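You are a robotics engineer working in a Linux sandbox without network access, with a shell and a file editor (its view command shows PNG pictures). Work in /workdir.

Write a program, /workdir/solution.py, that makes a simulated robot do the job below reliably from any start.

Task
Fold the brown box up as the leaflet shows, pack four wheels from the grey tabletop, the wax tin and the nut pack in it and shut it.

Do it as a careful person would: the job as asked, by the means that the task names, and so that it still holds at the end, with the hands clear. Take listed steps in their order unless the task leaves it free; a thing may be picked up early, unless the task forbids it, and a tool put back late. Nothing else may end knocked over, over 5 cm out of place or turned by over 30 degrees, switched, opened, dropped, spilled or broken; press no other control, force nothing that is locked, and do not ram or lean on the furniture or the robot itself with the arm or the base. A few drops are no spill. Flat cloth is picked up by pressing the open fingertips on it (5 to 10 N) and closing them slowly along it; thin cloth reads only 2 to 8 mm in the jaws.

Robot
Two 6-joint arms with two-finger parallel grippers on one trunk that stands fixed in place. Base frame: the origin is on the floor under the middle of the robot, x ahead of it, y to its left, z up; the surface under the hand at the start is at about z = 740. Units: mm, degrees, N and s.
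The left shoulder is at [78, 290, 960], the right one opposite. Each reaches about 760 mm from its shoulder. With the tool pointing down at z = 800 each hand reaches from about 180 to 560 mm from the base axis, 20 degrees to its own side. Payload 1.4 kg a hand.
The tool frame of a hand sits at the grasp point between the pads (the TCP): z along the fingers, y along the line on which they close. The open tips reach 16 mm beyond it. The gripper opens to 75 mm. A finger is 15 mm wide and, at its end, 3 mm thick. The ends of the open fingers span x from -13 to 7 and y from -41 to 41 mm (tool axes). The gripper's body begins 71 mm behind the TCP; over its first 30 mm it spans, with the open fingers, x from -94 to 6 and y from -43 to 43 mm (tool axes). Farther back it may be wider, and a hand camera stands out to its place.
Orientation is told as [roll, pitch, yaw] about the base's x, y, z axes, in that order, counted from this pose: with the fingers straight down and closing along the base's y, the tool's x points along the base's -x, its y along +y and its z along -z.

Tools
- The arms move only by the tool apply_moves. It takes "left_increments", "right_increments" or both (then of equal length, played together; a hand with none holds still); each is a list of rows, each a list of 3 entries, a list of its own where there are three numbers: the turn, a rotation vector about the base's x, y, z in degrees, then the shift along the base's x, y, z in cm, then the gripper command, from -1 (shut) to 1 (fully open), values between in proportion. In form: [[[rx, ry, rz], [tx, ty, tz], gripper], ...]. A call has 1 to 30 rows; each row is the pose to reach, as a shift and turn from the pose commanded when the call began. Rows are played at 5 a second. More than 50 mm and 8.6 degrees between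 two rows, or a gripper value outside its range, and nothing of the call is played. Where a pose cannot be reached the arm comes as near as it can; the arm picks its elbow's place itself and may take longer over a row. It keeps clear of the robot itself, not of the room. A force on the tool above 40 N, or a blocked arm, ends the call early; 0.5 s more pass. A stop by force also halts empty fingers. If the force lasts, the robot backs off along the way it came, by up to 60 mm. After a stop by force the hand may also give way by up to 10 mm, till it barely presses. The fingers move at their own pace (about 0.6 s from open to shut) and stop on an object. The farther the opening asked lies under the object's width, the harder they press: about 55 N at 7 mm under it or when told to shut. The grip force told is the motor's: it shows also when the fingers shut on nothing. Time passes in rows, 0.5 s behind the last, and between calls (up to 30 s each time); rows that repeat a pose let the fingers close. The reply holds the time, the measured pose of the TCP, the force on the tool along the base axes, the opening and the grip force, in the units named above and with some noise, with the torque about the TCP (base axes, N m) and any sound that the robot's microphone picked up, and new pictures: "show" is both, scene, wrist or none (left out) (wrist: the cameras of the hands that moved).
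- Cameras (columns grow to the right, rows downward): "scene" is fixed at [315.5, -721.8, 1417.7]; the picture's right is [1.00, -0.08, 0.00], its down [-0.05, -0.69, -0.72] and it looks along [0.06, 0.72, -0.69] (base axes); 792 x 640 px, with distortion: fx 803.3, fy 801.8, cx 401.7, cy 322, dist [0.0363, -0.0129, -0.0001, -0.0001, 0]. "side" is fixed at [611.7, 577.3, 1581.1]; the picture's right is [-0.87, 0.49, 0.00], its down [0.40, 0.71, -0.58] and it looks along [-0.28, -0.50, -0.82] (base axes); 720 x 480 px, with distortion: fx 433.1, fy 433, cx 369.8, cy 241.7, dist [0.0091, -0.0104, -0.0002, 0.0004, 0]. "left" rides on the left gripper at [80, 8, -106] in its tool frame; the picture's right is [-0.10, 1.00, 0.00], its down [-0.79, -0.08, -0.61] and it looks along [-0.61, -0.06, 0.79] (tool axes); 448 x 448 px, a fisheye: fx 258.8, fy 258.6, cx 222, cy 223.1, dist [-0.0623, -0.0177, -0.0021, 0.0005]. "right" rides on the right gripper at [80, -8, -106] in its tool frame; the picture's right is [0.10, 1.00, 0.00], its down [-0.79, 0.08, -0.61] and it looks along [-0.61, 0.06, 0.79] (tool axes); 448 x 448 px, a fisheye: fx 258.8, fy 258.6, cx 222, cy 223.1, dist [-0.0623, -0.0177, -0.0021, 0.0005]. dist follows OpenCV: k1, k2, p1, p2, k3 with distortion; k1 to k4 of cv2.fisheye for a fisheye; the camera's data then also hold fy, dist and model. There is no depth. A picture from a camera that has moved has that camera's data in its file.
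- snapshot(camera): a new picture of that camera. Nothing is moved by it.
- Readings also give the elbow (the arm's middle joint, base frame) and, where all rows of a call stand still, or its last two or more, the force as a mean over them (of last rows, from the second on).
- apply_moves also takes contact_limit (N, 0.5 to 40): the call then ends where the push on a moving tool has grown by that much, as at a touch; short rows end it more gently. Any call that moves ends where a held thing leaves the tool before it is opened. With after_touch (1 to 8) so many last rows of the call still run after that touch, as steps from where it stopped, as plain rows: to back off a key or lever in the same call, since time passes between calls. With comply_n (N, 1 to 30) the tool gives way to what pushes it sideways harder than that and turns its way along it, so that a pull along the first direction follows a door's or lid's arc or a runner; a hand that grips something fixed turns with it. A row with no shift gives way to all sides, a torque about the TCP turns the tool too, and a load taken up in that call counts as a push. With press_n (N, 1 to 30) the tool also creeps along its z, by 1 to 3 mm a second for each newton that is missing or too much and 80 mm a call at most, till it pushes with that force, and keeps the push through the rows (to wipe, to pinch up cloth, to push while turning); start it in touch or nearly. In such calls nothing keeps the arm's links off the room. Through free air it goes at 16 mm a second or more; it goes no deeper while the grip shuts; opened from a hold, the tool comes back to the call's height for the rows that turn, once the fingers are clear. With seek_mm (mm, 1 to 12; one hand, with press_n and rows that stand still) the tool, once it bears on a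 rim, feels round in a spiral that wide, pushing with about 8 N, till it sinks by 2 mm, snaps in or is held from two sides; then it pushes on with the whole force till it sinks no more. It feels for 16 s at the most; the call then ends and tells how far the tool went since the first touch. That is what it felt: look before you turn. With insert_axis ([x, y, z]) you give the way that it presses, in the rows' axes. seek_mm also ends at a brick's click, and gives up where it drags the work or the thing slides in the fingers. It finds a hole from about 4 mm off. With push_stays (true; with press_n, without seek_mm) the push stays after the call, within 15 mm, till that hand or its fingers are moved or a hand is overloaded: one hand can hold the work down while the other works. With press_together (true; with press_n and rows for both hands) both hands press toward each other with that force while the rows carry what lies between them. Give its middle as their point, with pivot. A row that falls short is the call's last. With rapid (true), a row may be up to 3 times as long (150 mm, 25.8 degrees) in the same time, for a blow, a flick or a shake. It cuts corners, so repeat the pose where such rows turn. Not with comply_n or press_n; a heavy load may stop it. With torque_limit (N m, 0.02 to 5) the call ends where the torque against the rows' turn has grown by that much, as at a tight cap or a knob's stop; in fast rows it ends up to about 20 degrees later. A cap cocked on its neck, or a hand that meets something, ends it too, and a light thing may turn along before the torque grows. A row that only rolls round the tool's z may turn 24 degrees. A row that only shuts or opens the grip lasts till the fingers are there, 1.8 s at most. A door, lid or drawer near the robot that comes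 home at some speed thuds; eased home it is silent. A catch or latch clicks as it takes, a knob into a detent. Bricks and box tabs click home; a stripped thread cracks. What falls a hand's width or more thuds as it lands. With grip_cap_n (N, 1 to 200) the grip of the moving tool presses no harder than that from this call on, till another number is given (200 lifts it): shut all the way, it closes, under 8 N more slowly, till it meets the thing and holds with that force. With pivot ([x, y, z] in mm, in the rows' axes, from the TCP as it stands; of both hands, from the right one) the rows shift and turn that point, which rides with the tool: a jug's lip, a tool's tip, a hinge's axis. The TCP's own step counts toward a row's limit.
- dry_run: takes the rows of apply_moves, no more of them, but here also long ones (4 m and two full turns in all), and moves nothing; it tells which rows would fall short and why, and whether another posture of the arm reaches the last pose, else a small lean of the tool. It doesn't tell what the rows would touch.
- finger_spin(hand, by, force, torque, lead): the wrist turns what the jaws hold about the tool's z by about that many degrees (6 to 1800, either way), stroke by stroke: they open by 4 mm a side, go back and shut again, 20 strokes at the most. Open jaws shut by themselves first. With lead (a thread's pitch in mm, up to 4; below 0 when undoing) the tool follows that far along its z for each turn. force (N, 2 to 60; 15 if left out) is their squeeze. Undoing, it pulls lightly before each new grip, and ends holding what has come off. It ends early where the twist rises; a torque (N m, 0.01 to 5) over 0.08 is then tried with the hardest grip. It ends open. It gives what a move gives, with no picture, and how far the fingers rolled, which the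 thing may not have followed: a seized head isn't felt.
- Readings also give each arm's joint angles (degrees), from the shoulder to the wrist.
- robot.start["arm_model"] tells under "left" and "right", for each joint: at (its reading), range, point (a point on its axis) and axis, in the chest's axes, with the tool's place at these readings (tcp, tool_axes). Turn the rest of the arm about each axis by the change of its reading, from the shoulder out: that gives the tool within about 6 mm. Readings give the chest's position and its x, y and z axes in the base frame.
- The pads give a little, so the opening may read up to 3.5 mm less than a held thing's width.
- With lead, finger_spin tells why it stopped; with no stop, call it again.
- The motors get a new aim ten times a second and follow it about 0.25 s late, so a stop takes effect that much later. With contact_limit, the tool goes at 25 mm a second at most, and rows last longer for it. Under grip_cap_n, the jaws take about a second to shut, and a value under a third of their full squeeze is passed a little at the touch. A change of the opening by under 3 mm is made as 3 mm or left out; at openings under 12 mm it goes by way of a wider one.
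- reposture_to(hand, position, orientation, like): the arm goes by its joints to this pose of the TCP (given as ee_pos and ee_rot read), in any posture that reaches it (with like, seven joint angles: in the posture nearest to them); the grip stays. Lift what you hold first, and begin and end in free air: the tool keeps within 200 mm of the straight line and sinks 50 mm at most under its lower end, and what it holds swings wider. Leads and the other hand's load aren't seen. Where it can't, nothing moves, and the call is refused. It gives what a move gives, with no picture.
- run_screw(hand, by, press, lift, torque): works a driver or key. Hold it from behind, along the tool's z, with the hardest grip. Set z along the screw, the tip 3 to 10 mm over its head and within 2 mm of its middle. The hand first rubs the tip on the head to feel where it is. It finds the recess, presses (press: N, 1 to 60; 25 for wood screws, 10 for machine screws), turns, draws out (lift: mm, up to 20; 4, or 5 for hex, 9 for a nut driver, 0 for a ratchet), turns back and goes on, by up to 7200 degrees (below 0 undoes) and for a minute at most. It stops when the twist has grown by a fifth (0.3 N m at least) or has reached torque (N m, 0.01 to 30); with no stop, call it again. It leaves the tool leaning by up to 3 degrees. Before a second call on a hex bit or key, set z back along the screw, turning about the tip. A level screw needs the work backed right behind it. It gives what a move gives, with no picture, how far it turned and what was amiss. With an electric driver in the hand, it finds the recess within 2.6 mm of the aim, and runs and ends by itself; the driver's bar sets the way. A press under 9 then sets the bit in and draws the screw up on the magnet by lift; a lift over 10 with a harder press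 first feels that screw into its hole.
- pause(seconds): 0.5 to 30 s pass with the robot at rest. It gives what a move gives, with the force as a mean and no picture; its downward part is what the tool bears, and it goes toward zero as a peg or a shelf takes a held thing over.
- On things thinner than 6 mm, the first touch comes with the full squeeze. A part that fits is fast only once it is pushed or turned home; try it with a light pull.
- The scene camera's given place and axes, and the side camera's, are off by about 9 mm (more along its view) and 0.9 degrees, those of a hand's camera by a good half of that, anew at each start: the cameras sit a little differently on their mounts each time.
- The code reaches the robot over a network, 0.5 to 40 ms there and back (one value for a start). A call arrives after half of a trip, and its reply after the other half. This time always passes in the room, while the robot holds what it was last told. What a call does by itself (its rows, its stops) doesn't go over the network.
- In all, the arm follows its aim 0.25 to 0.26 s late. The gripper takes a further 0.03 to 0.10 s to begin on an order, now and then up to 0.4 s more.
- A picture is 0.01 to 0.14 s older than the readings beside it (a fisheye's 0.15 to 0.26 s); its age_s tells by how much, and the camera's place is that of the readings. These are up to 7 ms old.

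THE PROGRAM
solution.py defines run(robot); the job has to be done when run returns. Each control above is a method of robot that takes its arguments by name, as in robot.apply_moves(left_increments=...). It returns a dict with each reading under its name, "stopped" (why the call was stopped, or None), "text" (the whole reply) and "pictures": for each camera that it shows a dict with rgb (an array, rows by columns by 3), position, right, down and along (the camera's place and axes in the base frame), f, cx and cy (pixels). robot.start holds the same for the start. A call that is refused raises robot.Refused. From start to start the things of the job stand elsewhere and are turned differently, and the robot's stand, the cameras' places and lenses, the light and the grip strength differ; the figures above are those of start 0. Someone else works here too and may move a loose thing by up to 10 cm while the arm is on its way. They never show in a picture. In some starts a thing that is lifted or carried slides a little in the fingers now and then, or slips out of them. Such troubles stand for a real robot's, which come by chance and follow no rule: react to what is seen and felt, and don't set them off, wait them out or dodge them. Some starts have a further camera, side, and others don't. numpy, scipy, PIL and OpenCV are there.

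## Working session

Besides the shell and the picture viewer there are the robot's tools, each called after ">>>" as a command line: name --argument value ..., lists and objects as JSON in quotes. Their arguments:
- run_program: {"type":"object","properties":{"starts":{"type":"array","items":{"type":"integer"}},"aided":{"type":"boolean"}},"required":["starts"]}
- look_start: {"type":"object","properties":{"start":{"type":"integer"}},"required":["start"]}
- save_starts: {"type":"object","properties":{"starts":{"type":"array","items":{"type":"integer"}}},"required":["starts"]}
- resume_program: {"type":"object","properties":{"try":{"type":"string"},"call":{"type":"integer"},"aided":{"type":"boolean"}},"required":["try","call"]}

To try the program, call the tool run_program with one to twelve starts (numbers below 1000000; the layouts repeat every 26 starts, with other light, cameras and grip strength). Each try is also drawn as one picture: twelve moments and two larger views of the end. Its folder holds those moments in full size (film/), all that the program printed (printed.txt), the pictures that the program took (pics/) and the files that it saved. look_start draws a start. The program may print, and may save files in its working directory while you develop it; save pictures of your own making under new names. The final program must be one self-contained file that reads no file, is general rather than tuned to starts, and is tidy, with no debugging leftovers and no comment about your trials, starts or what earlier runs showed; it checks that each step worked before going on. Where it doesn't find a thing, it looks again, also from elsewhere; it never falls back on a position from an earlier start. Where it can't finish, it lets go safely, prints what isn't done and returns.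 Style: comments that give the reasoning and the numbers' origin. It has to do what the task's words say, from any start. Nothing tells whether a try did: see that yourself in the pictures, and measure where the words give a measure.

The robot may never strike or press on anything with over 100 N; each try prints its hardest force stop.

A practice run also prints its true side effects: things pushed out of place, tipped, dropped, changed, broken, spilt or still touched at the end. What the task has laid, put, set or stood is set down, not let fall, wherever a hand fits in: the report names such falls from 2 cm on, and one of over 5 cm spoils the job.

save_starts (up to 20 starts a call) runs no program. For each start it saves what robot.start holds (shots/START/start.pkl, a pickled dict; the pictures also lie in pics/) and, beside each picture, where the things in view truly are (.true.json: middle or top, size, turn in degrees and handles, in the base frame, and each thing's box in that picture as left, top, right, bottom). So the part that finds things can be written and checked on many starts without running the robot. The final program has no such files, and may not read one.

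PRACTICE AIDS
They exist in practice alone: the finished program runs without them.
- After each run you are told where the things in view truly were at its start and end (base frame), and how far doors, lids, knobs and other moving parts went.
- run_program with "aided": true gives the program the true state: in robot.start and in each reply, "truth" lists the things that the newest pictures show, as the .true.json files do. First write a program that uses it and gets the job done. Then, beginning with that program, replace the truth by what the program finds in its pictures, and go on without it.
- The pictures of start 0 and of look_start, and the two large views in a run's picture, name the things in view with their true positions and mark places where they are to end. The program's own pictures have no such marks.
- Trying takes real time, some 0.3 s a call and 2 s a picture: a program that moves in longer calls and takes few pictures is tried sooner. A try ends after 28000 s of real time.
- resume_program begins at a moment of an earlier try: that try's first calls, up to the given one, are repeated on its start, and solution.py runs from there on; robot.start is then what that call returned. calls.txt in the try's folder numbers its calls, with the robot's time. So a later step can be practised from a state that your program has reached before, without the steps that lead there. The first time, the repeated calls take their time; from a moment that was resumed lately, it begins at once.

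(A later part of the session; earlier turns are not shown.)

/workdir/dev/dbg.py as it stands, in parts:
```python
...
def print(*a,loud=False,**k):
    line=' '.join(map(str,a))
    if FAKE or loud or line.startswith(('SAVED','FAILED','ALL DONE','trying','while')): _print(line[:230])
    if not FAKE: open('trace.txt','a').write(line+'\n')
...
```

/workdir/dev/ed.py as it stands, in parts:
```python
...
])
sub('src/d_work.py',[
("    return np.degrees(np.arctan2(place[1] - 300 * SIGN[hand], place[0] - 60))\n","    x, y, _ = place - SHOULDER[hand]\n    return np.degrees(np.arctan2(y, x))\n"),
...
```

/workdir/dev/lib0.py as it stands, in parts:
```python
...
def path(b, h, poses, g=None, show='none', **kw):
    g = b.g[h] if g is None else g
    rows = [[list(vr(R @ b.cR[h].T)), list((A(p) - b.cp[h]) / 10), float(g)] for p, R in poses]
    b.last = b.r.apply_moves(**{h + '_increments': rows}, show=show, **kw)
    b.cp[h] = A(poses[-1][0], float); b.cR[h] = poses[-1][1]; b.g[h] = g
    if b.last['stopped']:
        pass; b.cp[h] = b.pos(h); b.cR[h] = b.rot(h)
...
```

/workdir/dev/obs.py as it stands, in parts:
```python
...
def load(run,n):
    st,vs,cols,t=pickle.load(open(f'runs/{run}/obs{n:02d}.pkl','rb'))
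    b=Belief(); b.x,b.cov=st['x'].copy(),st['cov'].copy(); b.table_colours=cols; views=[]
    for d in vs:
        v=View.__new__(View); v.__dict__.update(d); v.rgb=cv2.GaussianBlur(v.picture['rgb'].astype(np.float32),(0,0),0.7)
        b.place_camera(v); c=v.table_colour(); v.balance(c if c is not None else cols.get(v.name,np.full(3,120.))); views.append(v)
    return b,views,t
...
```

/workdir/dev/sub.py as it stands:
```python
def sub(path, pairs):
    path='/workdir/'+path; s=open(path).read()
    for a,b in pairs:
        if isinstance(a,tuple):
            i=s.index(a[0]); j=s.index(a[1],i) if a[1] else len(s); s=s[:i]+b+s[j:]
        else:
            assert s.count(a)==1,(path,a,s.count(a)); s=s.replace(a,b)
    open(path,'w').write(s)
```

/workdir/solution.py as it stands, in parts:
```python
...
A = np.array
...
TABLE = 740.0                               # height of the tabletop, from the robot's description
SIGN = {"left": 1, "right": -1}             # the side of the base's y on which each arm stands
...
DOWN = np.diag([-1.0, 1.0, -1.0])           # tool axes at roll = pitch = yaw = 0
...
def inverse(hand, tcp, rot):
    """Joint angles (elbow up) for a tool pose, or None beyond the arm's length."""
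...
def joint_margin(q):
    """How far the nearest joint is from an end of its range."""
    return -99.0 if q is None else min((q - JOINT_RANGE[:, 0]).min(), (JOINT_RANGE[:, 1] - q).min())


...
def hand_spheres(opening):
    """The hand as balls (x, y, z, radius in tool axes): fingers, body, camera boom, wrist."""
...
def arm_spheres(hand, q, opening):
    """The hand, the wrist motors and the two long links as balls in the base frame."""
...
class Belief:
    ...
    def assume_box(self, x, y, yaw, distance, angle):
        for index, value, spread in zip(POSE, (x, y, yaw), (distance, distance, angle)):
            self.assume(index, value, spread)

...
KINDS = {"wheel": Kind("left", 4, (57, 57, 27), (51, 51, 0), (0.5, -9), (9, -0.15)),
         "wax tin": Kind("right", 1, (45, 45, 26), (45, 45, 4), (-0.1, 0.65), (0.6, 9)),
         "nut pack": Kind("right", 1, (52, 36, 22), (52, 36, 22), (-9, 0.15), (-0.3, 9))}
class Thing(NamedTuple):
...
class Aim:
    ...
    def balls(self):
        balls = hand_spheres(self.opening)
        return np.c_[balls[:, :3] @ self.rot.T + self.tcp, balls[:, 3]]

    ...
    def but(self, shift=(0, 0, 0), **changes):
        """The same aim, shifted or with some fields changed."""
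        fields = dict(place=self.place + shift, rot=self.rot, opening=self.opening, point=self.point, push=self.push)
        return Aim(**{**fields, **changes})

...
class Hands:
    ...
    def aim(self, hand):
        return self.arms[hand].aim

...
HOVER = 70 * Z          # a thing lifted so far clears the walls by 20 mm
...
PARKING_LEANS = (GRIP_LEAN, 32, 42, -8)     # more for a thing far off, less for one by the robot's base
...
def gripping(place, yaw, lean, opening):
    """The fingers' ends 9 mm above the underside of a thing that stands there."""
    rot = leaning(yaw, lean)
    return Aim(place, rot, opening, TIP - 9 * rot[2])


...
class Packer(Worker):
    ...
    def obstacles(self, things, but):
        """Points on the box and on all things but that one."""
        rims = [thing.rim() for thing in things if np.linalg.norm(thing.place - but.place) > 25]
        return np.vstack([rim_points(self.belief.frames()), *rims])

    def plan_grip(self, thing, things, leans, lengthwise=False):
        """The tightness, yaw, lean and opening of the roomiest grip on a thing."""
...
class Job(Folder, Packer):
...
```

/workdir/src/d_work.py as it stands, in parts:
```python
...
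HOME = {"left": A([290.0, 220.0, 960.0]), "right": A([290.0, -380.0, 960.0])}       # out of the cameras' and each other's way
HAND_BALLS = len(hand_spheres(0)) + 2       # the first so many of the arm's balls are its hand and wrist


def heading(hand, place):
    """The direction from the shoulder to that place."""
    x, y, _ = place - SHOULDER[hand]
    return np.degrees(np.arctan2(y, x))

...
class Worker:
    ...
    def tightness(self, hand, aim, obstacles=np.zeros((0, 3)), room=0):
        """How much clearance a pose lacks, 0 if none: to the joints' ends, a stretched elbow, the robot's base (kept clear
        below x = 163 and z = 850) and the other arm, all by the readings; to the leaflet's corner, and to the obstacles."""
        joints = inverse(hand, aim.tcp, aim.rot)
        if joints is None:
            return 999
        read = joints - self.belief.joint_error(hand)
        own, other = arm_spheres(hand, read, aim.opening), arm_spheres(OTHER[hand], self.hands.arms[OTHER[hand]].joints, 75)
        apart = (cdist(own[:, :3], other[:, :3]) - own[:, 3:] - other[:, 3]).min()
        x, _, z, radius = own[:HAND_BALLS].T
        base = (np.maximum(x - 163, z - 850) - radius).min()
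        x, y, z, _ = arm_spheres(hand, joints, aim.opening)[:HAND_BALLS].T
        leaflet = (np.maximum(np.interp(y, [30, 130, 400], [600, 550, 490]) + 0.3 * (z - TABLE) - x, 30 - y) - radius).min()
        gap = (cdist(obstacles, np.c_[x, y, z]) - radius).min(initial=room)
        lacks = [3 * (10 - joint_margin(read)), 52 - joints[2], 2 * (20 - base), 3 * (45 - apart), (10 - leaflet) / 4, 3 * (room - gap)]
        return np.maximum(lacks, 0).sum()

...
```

```bash
cd /workdir; cat src/a_geom.py; cat src/g_job.py; cat dev/dbg.py; cat mk.sh mkfinal.sh
```

```text
"""Folds the brown box as the leaflet shows, packs four wheels, the wax tin and the nut pack in it, and shuts it.

The box is modelled as stiff panels on creases. Fitting that model to the pictures gives the box's place, the angles
of its creases and the errors of the arms and cameras, and every move is planned on it. Card springs back, so each
flap is folded well beyond its final angle. After each step the hands go clear and the cameras check the result;
a step that has not worked is done again from the state that they show.

Units are mm, degrees and N; places are in the robot's base frame unless the box frame is named.
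"""

import copy
from contextlib import suppress
from functools import partial
from typing import NamedTuple

import cv2
import numpy as np
from scipy.ndimage import map_coordinates
from scipy.spatial.distance import cdist
from scipy.spatial.transform import Rotation

A = np.array
X, Y, Z = np.eye(3)
TABLE = 740.0                               # height of the tabletop, from the robot's description
SIGN = {"left": 1, "right": -1}             # the side of the base's y on which each arm stands
OTHER = {"left": "right", "right": "left"}
DOWN = np.diag([-1.0, 1.0, -1.0])           # tool axes at roll = pitch = yaw = 0


class Unfinished(Exception):
    """A step could not be done; the text says which."""


# ---------------------------------------------------------------- geometry

def turn(vector):
    """The rotation matrix for a rotation vector."""
    return cv2.Rodrigues(np.radians(A(vector, float)))[0]


def turn_vector(matrix):
    return np.degrees(cv2.Rodrigues(np.ascontiguousarray(matrix))[0].ravel())


def unit(vectors):
    vectors = A(vectors, float)
    return vectors / (np.linalg.norm(vectors, axis=-1, keepdims=True) + 1e-12)


def sin(angle):
    return np.sin(np.radians(angle))


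def cos(angle):
    return np.cos(np.radians(angle))


def rows_dot(a, b):
    return (a * b).sum(-1)


def steps(first, last, size=10):
    """Even steps of at most that size, from beyond the first value to the last."""
    return np.linspace(first, last, 2 + int(abs(last - first) / size))[1:]


# ---------------------------------------------------------------- the arm
# Link sizes and ranges are those of robot.start["arm_model"], without its joint that never moves.

JOINT_RANGE = A([[-148, 173], [-88, 118], [2, 175], [-88, 88], [2, 178], [-118, 118]], float)
JOINT_STIFFNESS = A([80, 80, 80, 10, 10, 10], float)        # N m / rad, measured by leaning on the table
JOINT_LAG = A([0.17, 0.70, 0.42, 0.28, 0.35, 0.33])         # degrees by which friction stops a joint short
SHOULDER = {hand: A([60.0, 300.0 * s, 960.0]) for hand, s in SIGN.items()}      # on the first joint's axis
WRIST_TO_TCP = A([44.0, 0.0, 166.3])


def forward(hand, q):
    """TCP, tool axes, and a point and the axis of each joint."""
    s = SIGN[hand]
    points = A([[60, 0, 960], [80, 0, 960], [80, 0, 1224], [325, 0, 1284], [325, 0, 1210], [325, 0, 1210]]) + 300 * s * Y
    axes = A([-s * Z, Y, Y, Y, s * X, s * Z])
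    tcp = points[5] + DOWN @ WRIST_TO_TCP
    rot, shift = np.eye(3), np.zeros(3)
    for i, angle in enumerate(q - A([0, 0, 90, 90, 90, 0])):
        points[i], axes[i] = rot @ points[i] + shift, rot @ axes[i]
        step = turn(axes[i] * angle)
        rot, shift = step @ rot, step @ (shift - points[i]) + points[i]
    return rot @ tcp + shift, rot @ DOWN, points, axes


def inverse(hand, tcp, rot):
    """Joint angles (elbow up) for a tool pose, or None beyond the arm's length."""
    s = SIGN[hand]
    wrist = tcp - rot @ WRIST_TO_TCP - SHOULDER[hand]
    heading = np.arctan2(wrist[1], wrist[0])
    outward = A([np.cos(heading), np.sin(heading), 0])
    across = np.cross(Z, outward)
    along = rot[:, 2]
    pitch = np.arctan2(-along[2], along @ outward)
    link = np.cos(pitch) * outward - np.sin(pitch) * Z
    r, h = (wrist - 74 * link) @ outward - 20, (wrist - 74 * link)[2]
    upper, fore, span = 264.0, np.hypot(245, 60), np.hypot(r, h)
    if not 30 < span < upper + fore:
        return None
    rise = np.arctan2(h, r) + np.arccos((upper ** 2 + span ** 2 - fore ** 2) / (2 * upper * span))
    slope = np.arctan2(h - upper * np.sin(rise), r - upper * np.cos(rise)) - np.arctan2(60, 245)
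    unrolled = np.cross(across, link)
    roll = np.arctan2(np.cross(unrolled, rot[:, 0]) @ along, unrolled @ rot[:, 0])
    sideways = np.arcsin(np.clip(along @ across, -1, 1))
    return np.degrees([-s * heading, np.pi / 2 - rise, rise - slope, pitch + slope, np.pi / 2 + s * sideways, -s * roll])


def joint_margin(q):
    """How far the nearest joint is from an end of its range."""
    return -99.0 if q is None else min((q - JOINT_RANGE[:, 0]).min(), (JOINT_RANGE[:, 1] - q).min())


def read_pose(reply, hand):
    roll, pitch, yaw = reply[hand + "_ee_rot"]
    return A(reply[hand + "_ee_pos"], float), turn(yaw * Z) @ turn(pitch * Y) @ turn(roll * X) @ DOWN


def read_joints(reply, hand):
    return np.delete(A(reply[hand + "_joint angles"], float), 2)


# ---------------------------------------------------------------- the blank
# Box frame: origin under the middle of the floor panel, x toward the lid, y to the left, z up.
# The outlines were measured on pictures of the flat blank. Creases lie at half the card's thickness.

CARD = 3.0
HALF_X, HALF_Y, WALL = 81.5, 111.5, 50.0    # floor creases, and the height of a wall above its crease


class Panel:
    """A convex piece of the flat blank, hinged on its parent about an axis through the pivot."""

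    def __init__(self, parent, pivot, axis, outline):
        self.parent, self.pivot, self.axis = parent, A([*pivot, CARD / 2]), A(axis, float)
        corners = A(outline, float)
        if cv2.contourArea(corners.astype(np.float32), oriented=True) < 0:
            corners = corners[::-1]
        edges = unit(np.roll(corners, -1, 0) - corners)
        self.corners = corners
        self.normals = np.stack([edges[:, 1], -edges[:, 0]], 1)
        self.limits = rows_dot(self.normals, corners)


def make_panels():
    def mirrored(half):
        return half + [(x, -y) for x, y in half[::-1]]

    panels = {
        "floor": Panel(None, (0, 0), Z, mirrored([(-81.5, 111.5), (81.5, 111.5)])),
        "front wall": Panel("floor", (-81.5, 0), Y, mirrored([(-131.5, 111.5), (-81.5, 111.5)])),
        "wall top": Panel("front wall", (-131.5, 0), Y, mirrored([(-138, 108.7), (-131.5, 109)])),
        "inner wall": Panel("wall top", (-138, 0), Y, mirrored([(-185.8, 105), (-138, 108.7)])),
        "back wall": Panel("floor", (81.5, 0), -Y, mirrored([(81.5, 111.5), (131.3, 111.5)])),
        "lid": Panel("back wall", (131.3, 0), -Y, mirrored([(131.3, 108.3), (285, 108.3)])),
        "lid flap": Panel("lid", (285, 0), -Y, mirrored([(285, 103.2), (325.3, 91)])),
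    }
    for side, s in SIGN.items():
        wall = side + " side"
        for name, parent, pivot, axis, outline in (
            (wall, "floor", (0, 111.5), s * X, [(-78.5, 111.5), (-78.5, 161), (78.5, 161), (78.5, 111.5)]),
            (side + " front ear", wall, (-78.5, 0), Y, [(-78.5, 114.3), (-139, 114.3), (-139, 149), (-119, 159), (-78.5, 159)]),
            (side + " back ear", wall, (78.5, 0), -Y, [(78.5, 114.3), (134.2, 114.3), (134.2, 149), (114.2, 159), (78.5, 159)]),
            (side + " lid wing", "lid", (0, 107), s * X,
             [(137.5, 108.3), (144, 122.5), (153, 132), (181, 148.3), (262, 148.3), (277.5, 108.3)]),
        ):
            panels[name] = Panel(parent, A(pivot) * [1, s], axis, A(outline) * [1, s])
    return panels


PANELS = make_panels()
NAMES = list(PANELS)
CREASES = NAMES[1:]                         # each panel but the floor hangs on one crease, named after it


def panel_frames(angles, rot=np.eye(3), origin=np.zeros(3)):
    """For each panel the rotation and shift that take its place in the flat blank to its folded place."""
    frames = {"floor": (rot, origin)}
    for name in CREASES:
        panel = PANELS[name]
        rot, shift = frames[panel.parent]
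        fold = turn(panel.axis * angles.get(name, 0.0))
        frames[name] = (rot @ fold, rot @ (panel.pivot - fold @ panel.pivot) + shift)
    return frames


def moved_by():
    """[panel, crease]: whether folding that crease moves that panel."""
    table = np.zeros((len(NAMES), len(CREASES)), bool)
    for i, name in enumerate(NAMES):
        while name != "floor":
            table[i, CREASES.index(name)] = True
            name = PANELS[name].parent
    return table


def outline_samples(spacing=6):
    """Rows of panel number, x, y and outward normal along all outlines, clear of the corners."""
    samples = []
    for i, panel in enumerate(PANELS.values()):
        for a, b, normal in zip(panel.corners, np.roll(panel.corners, -1, 0), panel.normals):
            length = np.linalg.norm(b - a) - 4
            count = int(round(length / spacing))
            samples += [[i, *(a + unit(b - a) * (2 + length * (k + 0.5) / count)), *normal] for k in range(count)]
    return A(samples)


def cut_edges(samples):
    """Which samples lie on a cut edge; beyond the others the card goes on across a crease."""
    beyond, cut = samples[:, 1:3] + samples[:, 3:5], np.ones(len(samples), bool)
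    for name in CREASES:
        for own, other in ((name, PANELS[name].parent), (PANELS[name].parent, name)):
            cut &= (samples[:, 0] != NAMES.index(own)) | (beyond @ PANELS[other].normals.T > PANELS[other].limits).any(1)
    return cut


MOVED_BY = moved_by()
OUTLINE = outline_samples()
IS_CUT = cut_edges(OUTLINE)


def rim_points(frames):
    """Points along the edges of all panels."""
    return np.vstack([np.insert(OUTLINE[OUTLINE[:, 0] == i, 1:3], 2, CARD / 2, axis=1) @ frames[name][0].T + frames[name][1]
                      for i, name in enumerate(NAMES)])


def first_hit(frames, eye, points):
    """The panel that the ray from the eye through each point meets first (-1: none), and how far behind the point."""
    nearest, which = np.full(len(points), np.inf), np.full(len(points), -1)
    for i, (name, panel) in enumerate(PANELS.items()):
        rot, shift = frames[name]
        start, rays = (eye - shift) @ rot, (points - eye) @ rot
        for face in (0, CARD):
            reach = (face - start[2]) / np.where(np.abs(rays[:, 2]) < 1e-9, 1e-9, rays[:, 2])
            spot = start[:2] + rays[:, :2] * reach[:, None]
            hit = (reach > 0) & (reach < nearest) & (spot @ panel.normals.T <= panel.limits + 0.3).all(1)
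            nearest[hit], which[hit] = reach[hit], i
    return which, (nearest - 1) * np.linalg.norm(points - eye, axis=1)


# ---------------------------------------------------------------- the job

class Job(Folder, Packer):
    def fold(self, step, least):
        """A step that is to leave these creases folded by at least so much."""
        self.attempt(step, lambda: all(self.angle(name) >= angle for name, angle in least.items()), tuple(least))

    def bring(self, pose):
        self.attempt(lambda: self.move_box(pose), lambda: self.is_near(pose))

    def fold_and_lock_front_wall(self):
        """Pictures show whether the wall is rolled over; only their click tells that the tabs are in their slots."""
        self.attempt(self.fold_front_wall, lambda: self.hands.clicks and self.is_rolled(), FRONT_CREASES)
        self.assume_front_wall_rolled()

    def is_shut(self):
        """Within 7 degrees of level, the lid's flap is two thirds of the way down behind the front wall."""
        return self.angle("back wall") + self.angle("lid") > 173

    def shut(self):
        """Without overhang the flap lands on the wall, and under their push the fingers slide up to 4 mm outward.
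        An arm's error stays the same from try to try, so each try aims differently."""
        overhangs = iter((8, 12, 4, 14))
        self.attempt(lambda: self.shut_lid(next(overhangs)), self.is_shut, LID_CREASES)

    def plan(self):
        """The steps in the leaflet's order. Each least angle lies some 10 degrees under what the card keeps of a good fold."""
        yield "find the flat box", self.survey
        yield "make room for folding", self.clear_table
        # The back ear is measured along with the right side, since a second try starts from it.
        yield "fold the right side up", partial(self.fold, self.fold_right_side, {"right side": 72, "right back ear": -20})
        yield "fold the left side up", partial(self.fold, self.fold_left_side, {"left side": 72})
        for side in ("right", "left"):
            yield f"fold the {side} front ear in", partial(self.fold, partial(self.fold_ear, side, "front"), {side + " front ear": 80})
        yield "fold and lock the front wall", self.fold_and_lock_front_wall
        for side in ("right", "left"):
            yield f"fold the {side} back ear in", partial(self.fold, partial(self.fold_ear, side, "back"), {side + " back ear": 80})
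        yield "raise the back wall and the lid", partial(self.fold, self.raise_lid, {"back wall": 22})
        for side in ("right", "left"):
            yield f"fold the {side} wing", partial(self.fold, partial(self.fold_wing, side), {side + " lid wing": 75})
        yield "fold the lid's flap", partial(self.fold, self.fold_flap, {"lid flap": 55})
        yield "turn the box for packing", partial(self.bring, PACKING_PLACE)
        yield "pack the wheels, the wax tin and the nut pack", self.pack
        yield "turn the box for shutting", partial(self.bring, SHUTTING_PLACE)
        yield "shut the lid", self.shut


def run(robot):
    job = Job(robot)
    plan = list(job.plan())
    for number, (name, step) in enumerate(plan):
        try:
            step()
        except Exception as trouble:        # whatever the cause, the hands must not stay on the work
            print(f"Could not {name}: {trouble}.")
            print("Not done: " + "; ".join(name for name, _ in plan[number:]) + ".")
            job.let_go()
            return
    print("Done: the box is folded, packed and shut.")

# ======== dev helpers
import pickle, time, sys, traceback
np.set_printoptions(precision=1, suppress=True, linewidth=200)
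SHORT={'right side':'sR','left side':'sL','right front ear':'feR','left front ear':'feL','right back ear':'beR','left back ear':'beL','front wall':'F','wall top':'T','inner wall':'I','back wall':'B','lid':'L','right lid wing':'wR','left lid wing':'wL','lid flap':'fl'}
def finger_edges(opening):
    behind = np.arange(0, 66, 1.5); thick = np.interp(behind, [0, 25, 65], [3, 6.5, 23])
    return np.vstack([np.c_[x + 0 * behind, s * (opening / 2 + y * thick), TIP[2] - behind] for x in (6.7, -13 - behind) for y in (0, 1) for s in (1, -1)])
def truth(reply):
    out={}
    for t in reply.get('truth',[]):
        if t['name']=='brown box': out['box']=(*t['centre'],(t['yaw']+270)%360-180,t['tilt'])
        elif 'now' in t: out[t['name'][10:]]=t['now']
    T={t['name'][10:]:t for t in reply.get('truth',[])}
    if 'box' in out and not out['box'][4] and 'back wall' not in out:
        Q=turn(out['box'][3]*Z); o=A(out['box'][:3]); loc=lambda p:(A(p)-o)@Q-[81.5,0,.5]
        if 'lid' in T: p=loc(T['lid']['pivot']); out['back wall']=np.degrees(np.arctan2(p[2],p[0]))
    return out
def tstr(reply):
    return ' '.join('%s=%s'%(SHORT.get(k,k), ('%.0f'%v) if k!='box' else ','.join('%.0f'%a for a in v)) for k,v in truth(reply).items() if k=='box' or abs(v)>=1.5 and not(k in QUIET and abs(v-90)<8))
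def odd(r):
    return [l[:200] for l in r['text'].split('\n') if l.strip() and not l.startswith(('time','stops so far','left_','right_','left joints','right joints','chest','truth')) and 'png' not in l and 'icture' not in l]
_print=print
def print(*a,loud=False,**k):
    line=' '.join(map(str,a))
    if FAKE or loud or line.startswith(('SAVED','FAILED','ALL DONE','trying','while')): _print(line[:230])
    if not FAKE: open('trace.txt','a').write(line+'\n')
fmt=lambda v:','.join('%.0f'%x for x in v)
SHARE=[0]; _fit=Belief.fit
def _spyfit(s,v): SHARE[0]=_fit(s,v); return SHARE[0]
Belief.fit=_spyfit
FAULT=None; FAKE=False; QUIET=(); STATE=None; STATES={}; TRACE={}; STOP=None
SKIP=('go','roll','pinch','travel','draw_back','braced','follow','both','touch','withdraw','go_home','look_from','<lambda>','<listcomp>')
class Spy:
    "passes calls on; keeps the newest truth and counts the calls"
    def __init__(s,robot): s.r=robot; s.start=robot.start; s.Refused=robot.Refused; s.t={}; s.things=[]; s.when=None
    def __getattr__(s,name):
        def call(**kw):
            r=getattr(s.r,name)(**kw)
            if r.get('pictures') and r.get('truth'):
                s.t.update(truth(r)); s.things=[t for t in r['truth'] if t['name'] in KINDS]
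            return r
        return call
class Dev(Job):
    trace=0
    def __init__(s,robot,state=None):
        robot=robot if FAKE else Spy(robot)
        Job.__init__(s,robot); s.r=robot; s.b=s.belief; s.h=s.hands; s.n=0
        if state:
            s.b.__dict__.update(state['b']); s.__dict__.update(state.get('j',{})); s.h.stopped=set(state.get('stopped',())); s.h.clicks=state.get('clicks',0)
            for h in SIGN:
                a=s.h.arms[h]; a.command,a.joints,a.lead,d=state[h]; a.aim=Aim(**d)
    def state(s):
        return {'b':s.b.__dict__,'stopped':s.h.stopped,'clicks':s.h.clicks,'j':{k:v for k,v in s.__dict__.items() if k not in('r','b','h','belief','hands','trace','n','tried_grips','carried')},**{h:(a.command,a.joints,a.lead,a.aim.__dict__) for h,a in s.h.arms.items()}}
    def save(s,name):
        if FAKE: return
        s.h.reply=s.r.pause(seconds=0.5); pickle.dump(s.state(),open(name+'.pkl','wb')); open('saved.txt','a').write('SAVED %s t %s\n'%(name,s.h.reply['time']))
    def rep(s,h,tag=''):
        Q,o=s.b.box(); a=s.h.aim(h); r=s.h.reply
        print(tag,h[0],fmt((a.place-o)@Q),'d',fmt((s.h.place(h,a.point)-a.place)@Q),'F',fmt(A(r[h+'_ft_force'])@Q),'w%.0f'%r[h+'_opening'],tstr(r) if r['pictures'] else '', *odd(r))
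    def log(s):
        s.n+=1; pickle.dump((s.b.__dict__,s.h.reply),open('log%02d.pkl'%s.n,'wb'))
    def both(s,paths,**kw):
        f=sys._getframe(1)
        while f.f_code.co_name in SKIP: f=f.f_back
        trace=TRACE.get(f.f_code.co_name,s.trace)
        if trace>1 and kw.get('show','none')=='none': kw['show']='scene' if trace==2 else 'both'
        if FAULT and not FAKE and not s.__dict__.get('faulted') and FAULT(s,f,paths): s.faulted=1; raise Unfinished('PROVOKED')
        err=None
        try: Job.both(s,paths,**kw)
        except Unfinished as e: err=e
        if FAKE:
            s.r.report(s,paths,f)
            if err: raise err
            return
        if trace>1: s.log()
        if trace or err or odd(s.h.reply):
            for h in list(paths)[:1 if trace else 2]: s.rep(h,'  %d %s:%d'%(s.n,f.f_code.co_name[:10],f.f_lineno))
        if err: raise err
    def go_home(s,hand):
        stopped=hand in s.h.stopped
        if stopped and not FAKE:
            s.h.stopped.remove(hand); Job.go_home(s,hand); s.h.stopped.add(hand); m=s.miss(hand)
            if np.linalg.norm(m)>3: print('  resync',hand,m)
        Job.go_home(s,hand)
    def observe(s,*a,**k):
        x=s.b.x.copy(); before=s.b.angles()
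        if not FAKE: s.r.t={}; s.h.reply={**s.h.reply,'pictures':{}}
        track=s.b.track
        def spy(views,*aa,**kk):
            if not FAKE:
                s.n+=1; pickle.dump((dict(x=s.b.x,cov=s.b.cov),[{k:v for k,v in w.__dict__.items() if k in('name','picture','joints','opening','mount')} for w in views],s.b.table_colours,s.r.t),open('obs%02d.pkl'%s.n,'wb'))
                return track(views,*aa,**kk)
            return 1
        s.b.track=spy
        err=None
        try: views=Job.observe(s,*a,**k)
        except Unfinished as e: err=e
        finally: del s.b.track
        if FAKE: return views
        t=s.r.t; an=s.b.angles()
        print(' ',s.n,'OBS',fmt(x[POSE]),'->',fmt(s.b.x[POSE]),'err',s.b.x[POSE]-A(t['box'])[[0,1,3]] if 'box' in t else None,'%.0f%%'%(100*SHARE[0]),
              ' '.join('%s=%.0f/%s'%(SHORT[k],an[k],'%.0f'%t[k] if k in t else '?') for k in an if (k in t and abs(t[k]-an[k])>4) or abs(before[k]-an[k])>4 or k in (a[1] if len(a)>1 else ())))
        if err: raise err
        return views
    def contents(s):
        c=Job.contents(s); print('  inside',[(t.name[:3],fmt(s.in_box(t.place)[:2]),int(t.doubt)) for t in c]); return c
    def pick(s,thing,things,*a):
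        if not FAKE: print('  pick',thing.name,fmt(thing.place[:2]),fmt(s.plan_grip(thing,things,*a)))
        return Job.pick(s,thing,things,*a)
    def set_down(s,hand,aim):
        Job.set_down(s,hand,aim); short=0
        if not FAKE: s.h.reply=s.r.apply_moves(**{hand+'_increments':[[[0,0,0],[0,0,0],s.h.aim(hand).opening/37.5-1]]},show='wrist')
        if not FAKE and s.r.things:
            t=min(s.r.things,key=lambda t:np.linalg.norm(A(t['centre'][:2])-aim.place[:2]))
            print('  set',t['name'],fmt(aim.place[:2]),'err',fmt(A(t['centre'][:2])-aim.place[:2]),'z',t['centre'][2],'tilt',t['tilt'],'short %.1f'%short,'slid',fmt(aim.point-gripping(Z,0,20,0).point))
        return short
def run(robot):
    STATE=pickle.loads(STATES[min(STATES,key=lambda t:abs(t-robot.start['time']))]) if STATES and robot.start['time']>0 else None
    d=Dev(robot,STATE); first=STATE['j']['stage']-('laid' not in STATE['j']) if STATE else 0; t0=time.time()
    for i,(name,step) in enumerate(d.plan()):
        if i<first: continue
        if STOP is not None and i>=STOP: break
        d.stage=i
        if i>first: d.save('s%d'%i)
        print('== %d %s (real %.0f)'%(i,name,time.time()-t0))
        try: step()
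        except Unfinished as e:
            print('FAILED',name,e); d.let_go(); return
        except Exception:
            print(traceback.format_exc()[-220:],loud=True); print(traceback.format_exc()); print('FAILED',name); return
        if i==0 and not FAKE: print('  box',d.b.x[POSE],'true',d.r.t.get('box'),'errors',d.b.joint_error('left'),d.b.joint_error('right'))
    d.stage=i+(STOP is None); d.save('s%d'%d.stage); print('ALL DONE',d.h.reply['time'])
#!/bin/bash
# mk.sh 'python settings' [RUN STATE]... : build solution.py for dev; embeds these states (chosen by the robot's time) and prints the calls to resume from
cat src/[a-y]_*.py dev/dbg.py > solution.py
if [ -f "$1" ]; then cat "$1" >> solution.py; else echo "$1" >> solution.py; fi
shift
python3 - "$@" <<'P'
import sys,glob,base64,re
a=sys.argv[1:]
for name,st in zip(a[::2],a[1::2]):
    run=(glob.glob('runs/'+name)+sorted(glob.glob('runs/%s*'%name)))[0]
    t=re.search(r'SAVED %s t ([\d.]+)'%st,open((glob.glob(run+'/saved.txt')+[run+'/printed.txt'])[0]).read()).group(1)
    open('solution.py','a').write('\nimport base64\nSTATES[%s]=base64.b64decode(%r)\n'%(t,base64.b64encode(open(f'{run}/{st}.pkl','rb').read())))
    print(run,t,[l[:50] for l in open(run+'/calls.txt') if re.search(r'\b%s\b'%re.escape(t),l[:40])])
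P
python3 -m py_compile solution.py
#!/bin/bash
cd /workdir && cat src/[a-y]_*.py > solution.py && python3 -m py_compile solution.py && wc solution.py
```

```bash
cd /workdir; grep -n "def hand_spheres" -A48 src/b_see.py; ls shots | tr '\n' ' '
```

```text
33:def hand_spheres(opening):
34-    """The hand as balls (x, y, z, radius in tool axes): fingers, body, camera boom, wrist."""
35-    balls = []
36-    for s in (1, -1):
37-        for z, back, thick in ((11, -9, 3.5), (2, -13, 4), (-8, -24, 5), (-20, -36, 7.5), (-34, -54, 10), (-52, -72, 13)):
38-            for x in np.linspace(7 - thick, back, 2 + int(-back / thick / 1.5)):
39-                balls.append([x, s * (opening / 2 + thick - 2), z, thick + 1])
40-    balls += [[x, y, -80, 20] for x in (-12, -44, -76) for y in (-32, 0, 32)]
41-    balls += [[-44, 0, z, 38] for z in (-110, -140, -170)]
42-    balls += [[x, 0, -118, 10] for x in (5, 25, 45, 65)] + [[88, 0, -114, 20]]
43-    return A(balls, float)
44-
45-
46-def arm_spheres(hand, q, opening):
47-    """The hand, the wrist motors and the two long links as balls in the base frame."""
48-    tcp, rot, points, axes = forward(hand, q)
49-    balls = hand_spheres(opening)
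50-    balls[:, :3] = balls[:, :3] @ rot.T + tcp
51-    links = [[*(points[5] + axes[4] * SIGN[hand] * reach), 38] for reach in (30, 60)]
52-    for a, b, radius in ((1, 2, 50), (2, 3, 50), (3, 5, 45)):
53-        links += [[*p, radius] for p in np.linspace(points[a], points[b], 3 if a == 3 else 8)]
54-    return np.vstack([balls, links])
55-
56-
57-def behind_balls(eye, points, balls, margin):
58-    """Which points the balls hide from the eye."""
59-    rays, offsets = unit(points - eye), balls[:, :3] - eye
60-    along = rays @ offsets.T
61-    near = rows_dot(offsets, offsets) - along ** 2 < (balls[:, 3] + margin) ** 2
62-    return (near & (along > 0) & (along < np.linalg.norm(points - eye, axis=1)[:, None])).any(1)
63-
64-
65-class View:
66-    """One picture, with the readings taken beside it and its colours balanced on the grey table."""
67-
68-    def __init__(self, name, reply):
69-        self.name, self.picture = name, reply["pictures"][name]
70-        self.joints = {hand: read_joints(reply, hand) for hand in SIGN}
71-        self.opening = {hand: reply[hand + "_opening"] for hand in SIGN}
72-        self.eye, self.axes = given_pose(self.picture)
73-        self.rgb = cv2.GaussianBlur(self.picture["rgb"].astype(np.float32), (0, 0), 0.7)
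74-        if name in SIGN:
75-            tcp, rot = read_pose(reply, name)
76-            exact = inverse(name, tcp, rot)         # finer than the joint readings' tenth of a degree
77-            if exact is not None and np.abs(exact - self.joints[name]).max() < 1:
78-                self.joints[name] = exact
79-            self.mount = (self.eye - tcp) @ rot, rot.T @ self.axes
80-
81-    def pixels(self, points):
```

```bash
cd /workdir; python3 - <<'P'
import numpy as np
R=np.load('dev/reach.npy')
bad=R[:,0]>0
print(len(R),bad.sum())
# columns: short, base, col, ua, z, k, ..., yaw, lean, x,y,z
for lo,hi in zip([-30,30,40,45,50,55,60,65,70,80],[30,40,45,50,55,60,65,70,80,300]):
    m=(R[:,1]>12)&(R[:,3]>=lo)&(R[:,3]<hi); print(lo,hi,(bad&m).sum(),m.sum())
for lo,hi in zip([-30,-10,-5,0,5,10,15,20],[-10,-5,0,5,10,15,20,300]):
    m=(R[:,3]>60)&(R[:,1]>=lo)&(R[:,1]<hi); print('base',lo,hi,(bad&m).sum(),m.sum())
P
cat runs/066_start1054/printed.txt | head -30
```

```text
1000 152
-30 30 2 2
30 40 7 7
40 45 1 1
45 50 0 0
50 55 0 5
55 60 0 9
60 65 0 9
65 70 0 8
70 80 0 26
80 300 0 559
base -30 -10 0 0
base -10 -5 0 0
base -5 0 40 57
base 0 5 35 84
base 5 10 22 148
base 10 15 0 79
base 15 20 0 93
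base 20 300 0 461
trying again, since a move was stopped: right hand out of reach, approached as far as the arm can: row 12 (row 12: the arm would meet the robot's body; short by 3.0 mm and 6.0 degrees)
trying again, since a move was stopped: right hand out of reach, approached as far as the arm can: row 5 (row 5: the arm would meet the robot's body; short by 11.0 mm and 2.0 degrees)
trying again, since a move was stopped: right hand out of reach, approached as far as the arm can: row 7 (row 7: the arm would meet the robot's body; short by 4.0 mm and 0.0 degrees)
trying again, since a move was stopped: right hand out of reach, approached as far as the arm can: row 5 (row 5: the arm would meet the robot's body; short by 16.0 mm and 3.0 degrees)
trying again, since a move was stopped: right hand out of reach, approached as far as the arm can: row 5 (row 5: the arm would meet the robot's body; short by 9.0 mm and 2.0 degrees)
trying again, since a move was stopped: right hand out of reach, approached as far as the arm can: row 5 (row 5: the arm would meet the robot's body; short by 10.0 mm and 2.0 degrees)
trying again, since a move was stopped: right hand out of reach, approached as far as the arm can: row 5 (row 5: the arm would meet the robot's body; short by 9.0 mm and 2.0 degrees)
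while the right hand let go, a move was stopped: right hand out of reach, approached as far as the arm can: row 5 (row 5: the arm would meet the robot's body; short by 3.0 mm and 0.0 degrees)
while the right hand let go, a move was stopped: right hand out of reach, approached as far as the arm can: row 4 (row 4: the arm would meet the robot's body; short by 3.0 mm and 1.0 degrees)
trying again, since a move was stopped: right hand out of reach, approached as far as the arm can: row 6 (row 6: the arm would meet the robot's body; short by 4.0 mm and 1.0 degrees)
trying again, since a move was stopped: right hand out of reach, approached as far as the arm can: row 5 (row 5: the arm would meet the robot's body; short by 14.0 mm and 3.0 degrees)
trying again, since a move was stopped: right hand out of reach, approached as far as the arm can: row 5 (row 5: the arm would meet the robot's body; short by 7.0 mm and 1.0 degrees)
trying again, since a move was stopped: right hand out of reach, approached as far as the arm can: row 5 (row 5: the arm would meet the robot's body; short by 7.0 mm and 1.0 degrees)
Could not make room for folding: the table could not be cleared for folding.
Not done: make room for folding; fold the right side up; fold the left side up; fold the right front ear in; fold the left front ear in; fold and lock the front wall; fold the right back ear in; fold the left back ear in; raise the back wall and the lid; fold the right wing; fold the left wing; fold the lid's flap; turn the box for packing; pack the wheels, the wax tin and the nut pack; turn the box for shutting; shut the lid.
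```

```bash
cd /workdir; python3 - <<'P'
import sys; sys.path.insert(0,'dev')
from sub import sub
sub('src/d_work.py',[
('''        """How much clearance a pose lacks, 0 if none: to the joints' ends, a stretched elbow, the robot's base (kept clear
        below x = 163 and z = 850) and the other arm, all by the readings; to the leaflet's corner, and to the obstacles."""
''','''        """How much clearance a pose lacks, 0 if none. By the readings, as the robot checks it: to the joints' ends, a stretched
        elbow, the base (kept clear below x = 163 and z = 850), the own upper arm and the other arm. By the true place:
        to the leaflet's corner and to the obstacles."""
'''),
('''        apart = (cdist(own[:, :3], other[:, :3]) - own[:, 3:] - other[:, 3]).min()
''','''        apart, folded = gap_between(own, other), gap_between(own[:HAND_BALLS], own[UPPER_ARM])
'''),
('''        lacks = [3 * (10 - joint_margin(read)), 52 - joints[2], 2 * (20 - base), 3 * (45 - apart), (10 - leaflet) / 4, 3 * (room - gap)]
''','''        lacks = [3 * (10 - joint_margin(read)), 52 - joints[2], 2 * (20 - base), 2 * (15 - folded), 3 * (45 - apart),
                 (10 - leaflet) / 4, 3 * (room - gap)]
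'''),
('''HAND_BALLS = len(hand_spheres(0)) + 2       # the first so many of the arm's balls are its hand and wrist
''','''HAND_BALLS = len(hand_spheres(0)) + 2       # the first so many of the arm's balls are its hand and wrist
UPPER_ARM = slice(HAND_BALLS, HAND_BALLS + 8)


def gap_between(balls, others):
    return (cdist(balls[:, :3], others[:, :3]) - balls[:, 3:] - others[:, 3]).min()
'''),
])
P
cat > dev/near.py <<'P'
# best grips for things near the base: python3 dev/near.py
import sys,types,pickle
sol=types.ModuleType('s'); exec(compile(open('solution.py').read(),'solution.py','exec'),sol.__dict__)
globals().update({k:v for k,v in sol.__dict__.items() if not k.startswith('__')})
class R: start=pickle.load(open('shots/0/start.pkl','rb'))
j=Job(R); j.belief.assume_box(420,0,0,1,1)
for h in SIGN:
    j.hands.arms[h].joints=inverse(h,HOME[h],DOWN)
def hard(hand,aim):
    q=inverse(hand,aim.tcp,aim.rot)
    if q is None: return -99,-99,-99
    own=arm_spheres(hand,q,aim.opening); x,_,z,r=own[:HAND_BALLS].T
    return joint_margin(q),(np.maximum(x-163,z-850)-r).min(),gap_between(own[:HAND_BALLS],own[UPPER_ARM])
LE=eval(sys.argv[1]) if len(sys.argv)>1 else PARKING_LEANS
for name in ('wheel','wax tin'):
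    hand=KINDS[name].hand; s=SIGN[hand]; print(name,hand)
    for x in (170,190,210,230,250,280):
        row=[]
        for y in (60,150,220,280,340,400,460):
            t=Thing(name,A([x,s*y,TABLE]),0,1)
            c,yaw,lean,op=j.plan_grip(t,[],LE)
            g=gripping(t.place,yaw,lean,op)
            m=np.minimum(hard(hand,g),hard(hand,g.but(HOVER)))
            row.append('%3.0f y%4d l%3d %3.0f,%3.0f,%3.0f'%(c,(yaw+180)%360-180,lean,*m))
        print(x,' |'.join(row))
P
./mkfinal.sh; python3 dev/near.py;  python3 dev/near.py "(20,32,42,8,-8,-20,-32)"
```

```text
  1982  13557 107009 solution.py
wheel left
170  44 y   0 l -8  42, -0,149 | 44 y   0 l -8  33, -0, 70 | 57 y  10 l -8  23, -7, 18 |109 y  40 l -8  17,-26,  7 | 92 y -30 l -8  18,-19, 10 | 44 y   0 l -8  26, -0, 23 | 44 y   0 l -8  34, -0, 79
190   4 y   0 l -8  41, 20,149 |  4 y   0 l -8  37, 20, 75 |  6 y   0 l -8  28, 20, 14 | 56 y  40 l -8  21, -6, 18 | 42 y -30 l -8  23,  1, 19 |  4 y   0 l -8  30, 20, 31 |  4 y   0 l -8  38, 20, 84
210   4 y   0 l -8  39, 20,151 |  3 y -30 l -8  40, 20, 53 |  3 y -10 l -8  34, 20, 18 |  4 y  30 l -8  27, 20, 20 |  4 y -20 l -8  29, 20, 20 |  3 y  30 l -8  37, 20, 21 |  3 y  30 l -8  40, 20, 60
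230   3 y -50 l -8  33, 20,108 |  3 y -40 l -8  39, 20, 61 |  3 y -30 l -8  39, 20, 29 |  3 y -20 l -8  35, 20, 16 |  3 y  10 l -8  36, 20, 16 |  3 y  30 l -8  41, 20, 37 |  3 y  40 l -8  38, 20, 67
250   5 y -10 l -8  34, 20,143 |  0 y -70 l 20  24, 21, 71 |  0 y -70 l 20  18, 21, 74 |  1 y -70 l 20  18, 21, 71 |  0 y  70 l 20  17, 21, 74 |  0 y  70 l 20  19, 21, 70 |  0 y  70 l 20  25, 21, 73
280   0 y -60 l 20  43, 33,120 |  0 y -60 l 20  29, 33, 81 |  0 y -60 l 20  23, 33, 80 |  0 y -60 l 20  23, 33, 99 |  0 y  60 l 20  22, 33, 92 |  0 y  60 l 20  24, 33, 77 |  0 y  60 l 20  30, 33, 83
wax tin right
170  44 y   0 l -8  42, -0,149 | 44 y   0 l -8  33, -0, 70 | 57 y -10 l -8  23, -7, 18 |109 y -40 l -8  17,-26,  7 | 92 y  30 l -8  18,-19, 10 | 44 y   0 l -8  26, -0, 23 | 44 y   0 l -8  34, -0, 79
190   4 y   0 l -8  41, 20,149 |  4 y   0 l -8  37, 20, 75 |  6 y   0 l -8  28, 20, 14 | 56 y -40 l -8  21, -6, 18 | 42 y  30 l -8  23,  1, 19 |  4 y   0 l -8  30, 20, 31 |  4 y   0 l -8  38, 20, 84
210   4 y   0 l -8  39, 20,151 |  3 y  30 l -8  40, 20, 53 |  3 y  10 l -8  34, 20, 18 |  4 y -30 l -8  27, 20, 20 |  4 y  20 l -8  29, 20, 20 |  3 y -30 l -8  37, 20, 21 |  3 y -30 l -8  40, 20, 60
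230   3 y  50 l -8  33, 20,108 |  3 y  40 l -8  39, 20, 61 |  3 y  30 l -8  39, 20, 29 |  3 y  20 l -8  35, 20, 16 |  3 y -10 l -8  36, 20, 16 |  3 y -30 l -8  41, 20, 37 |  3 y -40 l -8  38, 20, 67
250   5 y  10 l -8  34, 20,143 |  0 y  70 l 20  24, 21, 71 |  0 y  70 l 20  18, 21, 74 |  1 y  70 l 20  18, 21, 71 |  0 y -70 l 20  17, 21, 74 |  0 y -70 l 20  19, 21, 70 |  0 y -70 l 20  25, 21, 73
280   0 y  60 l 20  43, 33,120 |  0 y  60 l 20  29, 33, 81 |  0 y  60 l 20  23, 33, 80 |  0 y  60 l 20  23, 33, 99 |  0 y -60 l 20  22, 33, 92 |  0 y -60 l 20  24, 33, 77 |  0 y -60 l 20  30, 33, 83
wheel left
170  42 y   0 l-32  26,  2,128 | 42 y   0 l-32  29,  2, 73 | 41 y   0 l-32  29,  2, 31 | 62 y   0 l-32  29,  2,  5 | 50 y   0 l-32  29,  2, 10 | 41 y   0 l-32  29,  2, 42 | 42 y   0 l-32  29,  2, 80
190   4 y   0 l -8  41, 20,149 |  4 y   0 l -8  37, 20, 75 |  4 y   0 l-20  35, 21, 29 |  5 y   0 l-32  27, 22, 21 |  5 y   0 l-32  27, 22, 25 |  4 y   0 l -8  30, 20, 31 |  4 y   0 l -8  38, 20, 84
210   4 y   0 l -8  39, 20,151 |  3 y -30 l -8  40, 20, 53 |  3 y -10 l -8  34, 20, 18 |  4 y  30 l -8  27, 20, 20 |  4 y -20 l -8  29, 20, 20 |  3 y  30 l -8  37, 20, 21 |  3 y  30 l -8  40, 20, 60
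230   3 y -50 l -8  33, 20,108 |  3 y -40 l -8  39, 20, 61 |  3 y -30 l -8  39, 20, 29 |  3 y -20 l -8  35, 20, 16 |  3 y  10 l -8  36, 20, 16 |  3 y  30 l -8  41, 20, 37 |  3 y  40 l -8  38, 20, 67
250   5 y -10 l -8  34, 20,143 |  0 y -70 l 20  24, 21, 71 |  0 y -70 l 20  18, 21, 74 |  1 y -70 l 20  18, 21, 71 |  0 y  70 l 20  17, 21, 74 |  0 y  70 l 20  19, 21, 70 |  0 y  70 l 20  25, 21, 73
280   0 y -60 l 20  43, 33,120 |  0 y -60 l 20  29, 33, 81 |  0 y -60 l 20  23, 33, 80 |  0 y -60 l 20  23, 33, 99 |  0 y  60 l 20  22, 33, 92 |  0 y  60 l 20  24, 33, 77 |  0 y  60 l 20  30, 33, 83
wax tin right
170  42 y   0 l-32  26,  2,128 | 42 y   0 l-32  29,  2, 73 | 41 y   0 l-32  29,  2, 31 | 62 y   0 l-32  29,  2,  5 | 50 y   0 l-32  29,  2, 10 | 41 y   0 l-32  29,  2, 42 | 42 y   0 l-32  29,  2, 80
190   4 y   0 l -8  41, 20,149 |  4 y   0 l -8  37, 20, 75 |  4 y   0 l-20  35, 21, 29 |  5 y   0 l-32  27, 22, 21 |  5 y   0 l-32  27, 22, 25 |  4 y   0 l -8  30, 20, 31 |  4 y   0 l -8  38, 20, 84
210   4 y   0 l -8  39, 20,151 |  3 y  30 l -8  40, 20, 53 |  3 y  10 l -8  34, 20, 18 |  4 y -30 l -8  27, 20, 20 |  4 y  20 l -8  29, 20, 20 |  3 y -30 l -8  37, 20, 21 |  3 y -30 l -8  40, 20, 60
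230   3 y  50 l -8  33, 20,108 |  3 y  40 l -8  39, 20, 61 |  3 y  30 l -8  39, 20, 29 |  3 y  20 l -8  35, 20, 16 |  3 y -10 l -8  36, 20, 16 |  3 y -30 l -8  41, 20, 37 |  3 y -40 l -8  38, 20, 67
250   5 y  10 l -8  34, 20,143 |  0 y  70 l 20  24, 21, 71 |  0 y  70 l 20  18, 21, 74 |  1 y  70 l 20  18, 21, 71 |  0 y -70 l 20  17, 21, 74 |  0 y -70 l 20  19, 21, 70 |  0 y -70 l 20  25, 21, 73
280   0 y  60 l 20  43, 33,120 |  0 y  60 l 20  29, 33, 81 |  0 y  60 l 20  23, 33, 80 |  0 y  60 l 20  23, 33, 99 |  0 y -60 l 20  22, 33, 92 |  0 y -60 l 20  24, 33, 77 |  0 y -60 l 20  30, 33, 83
```

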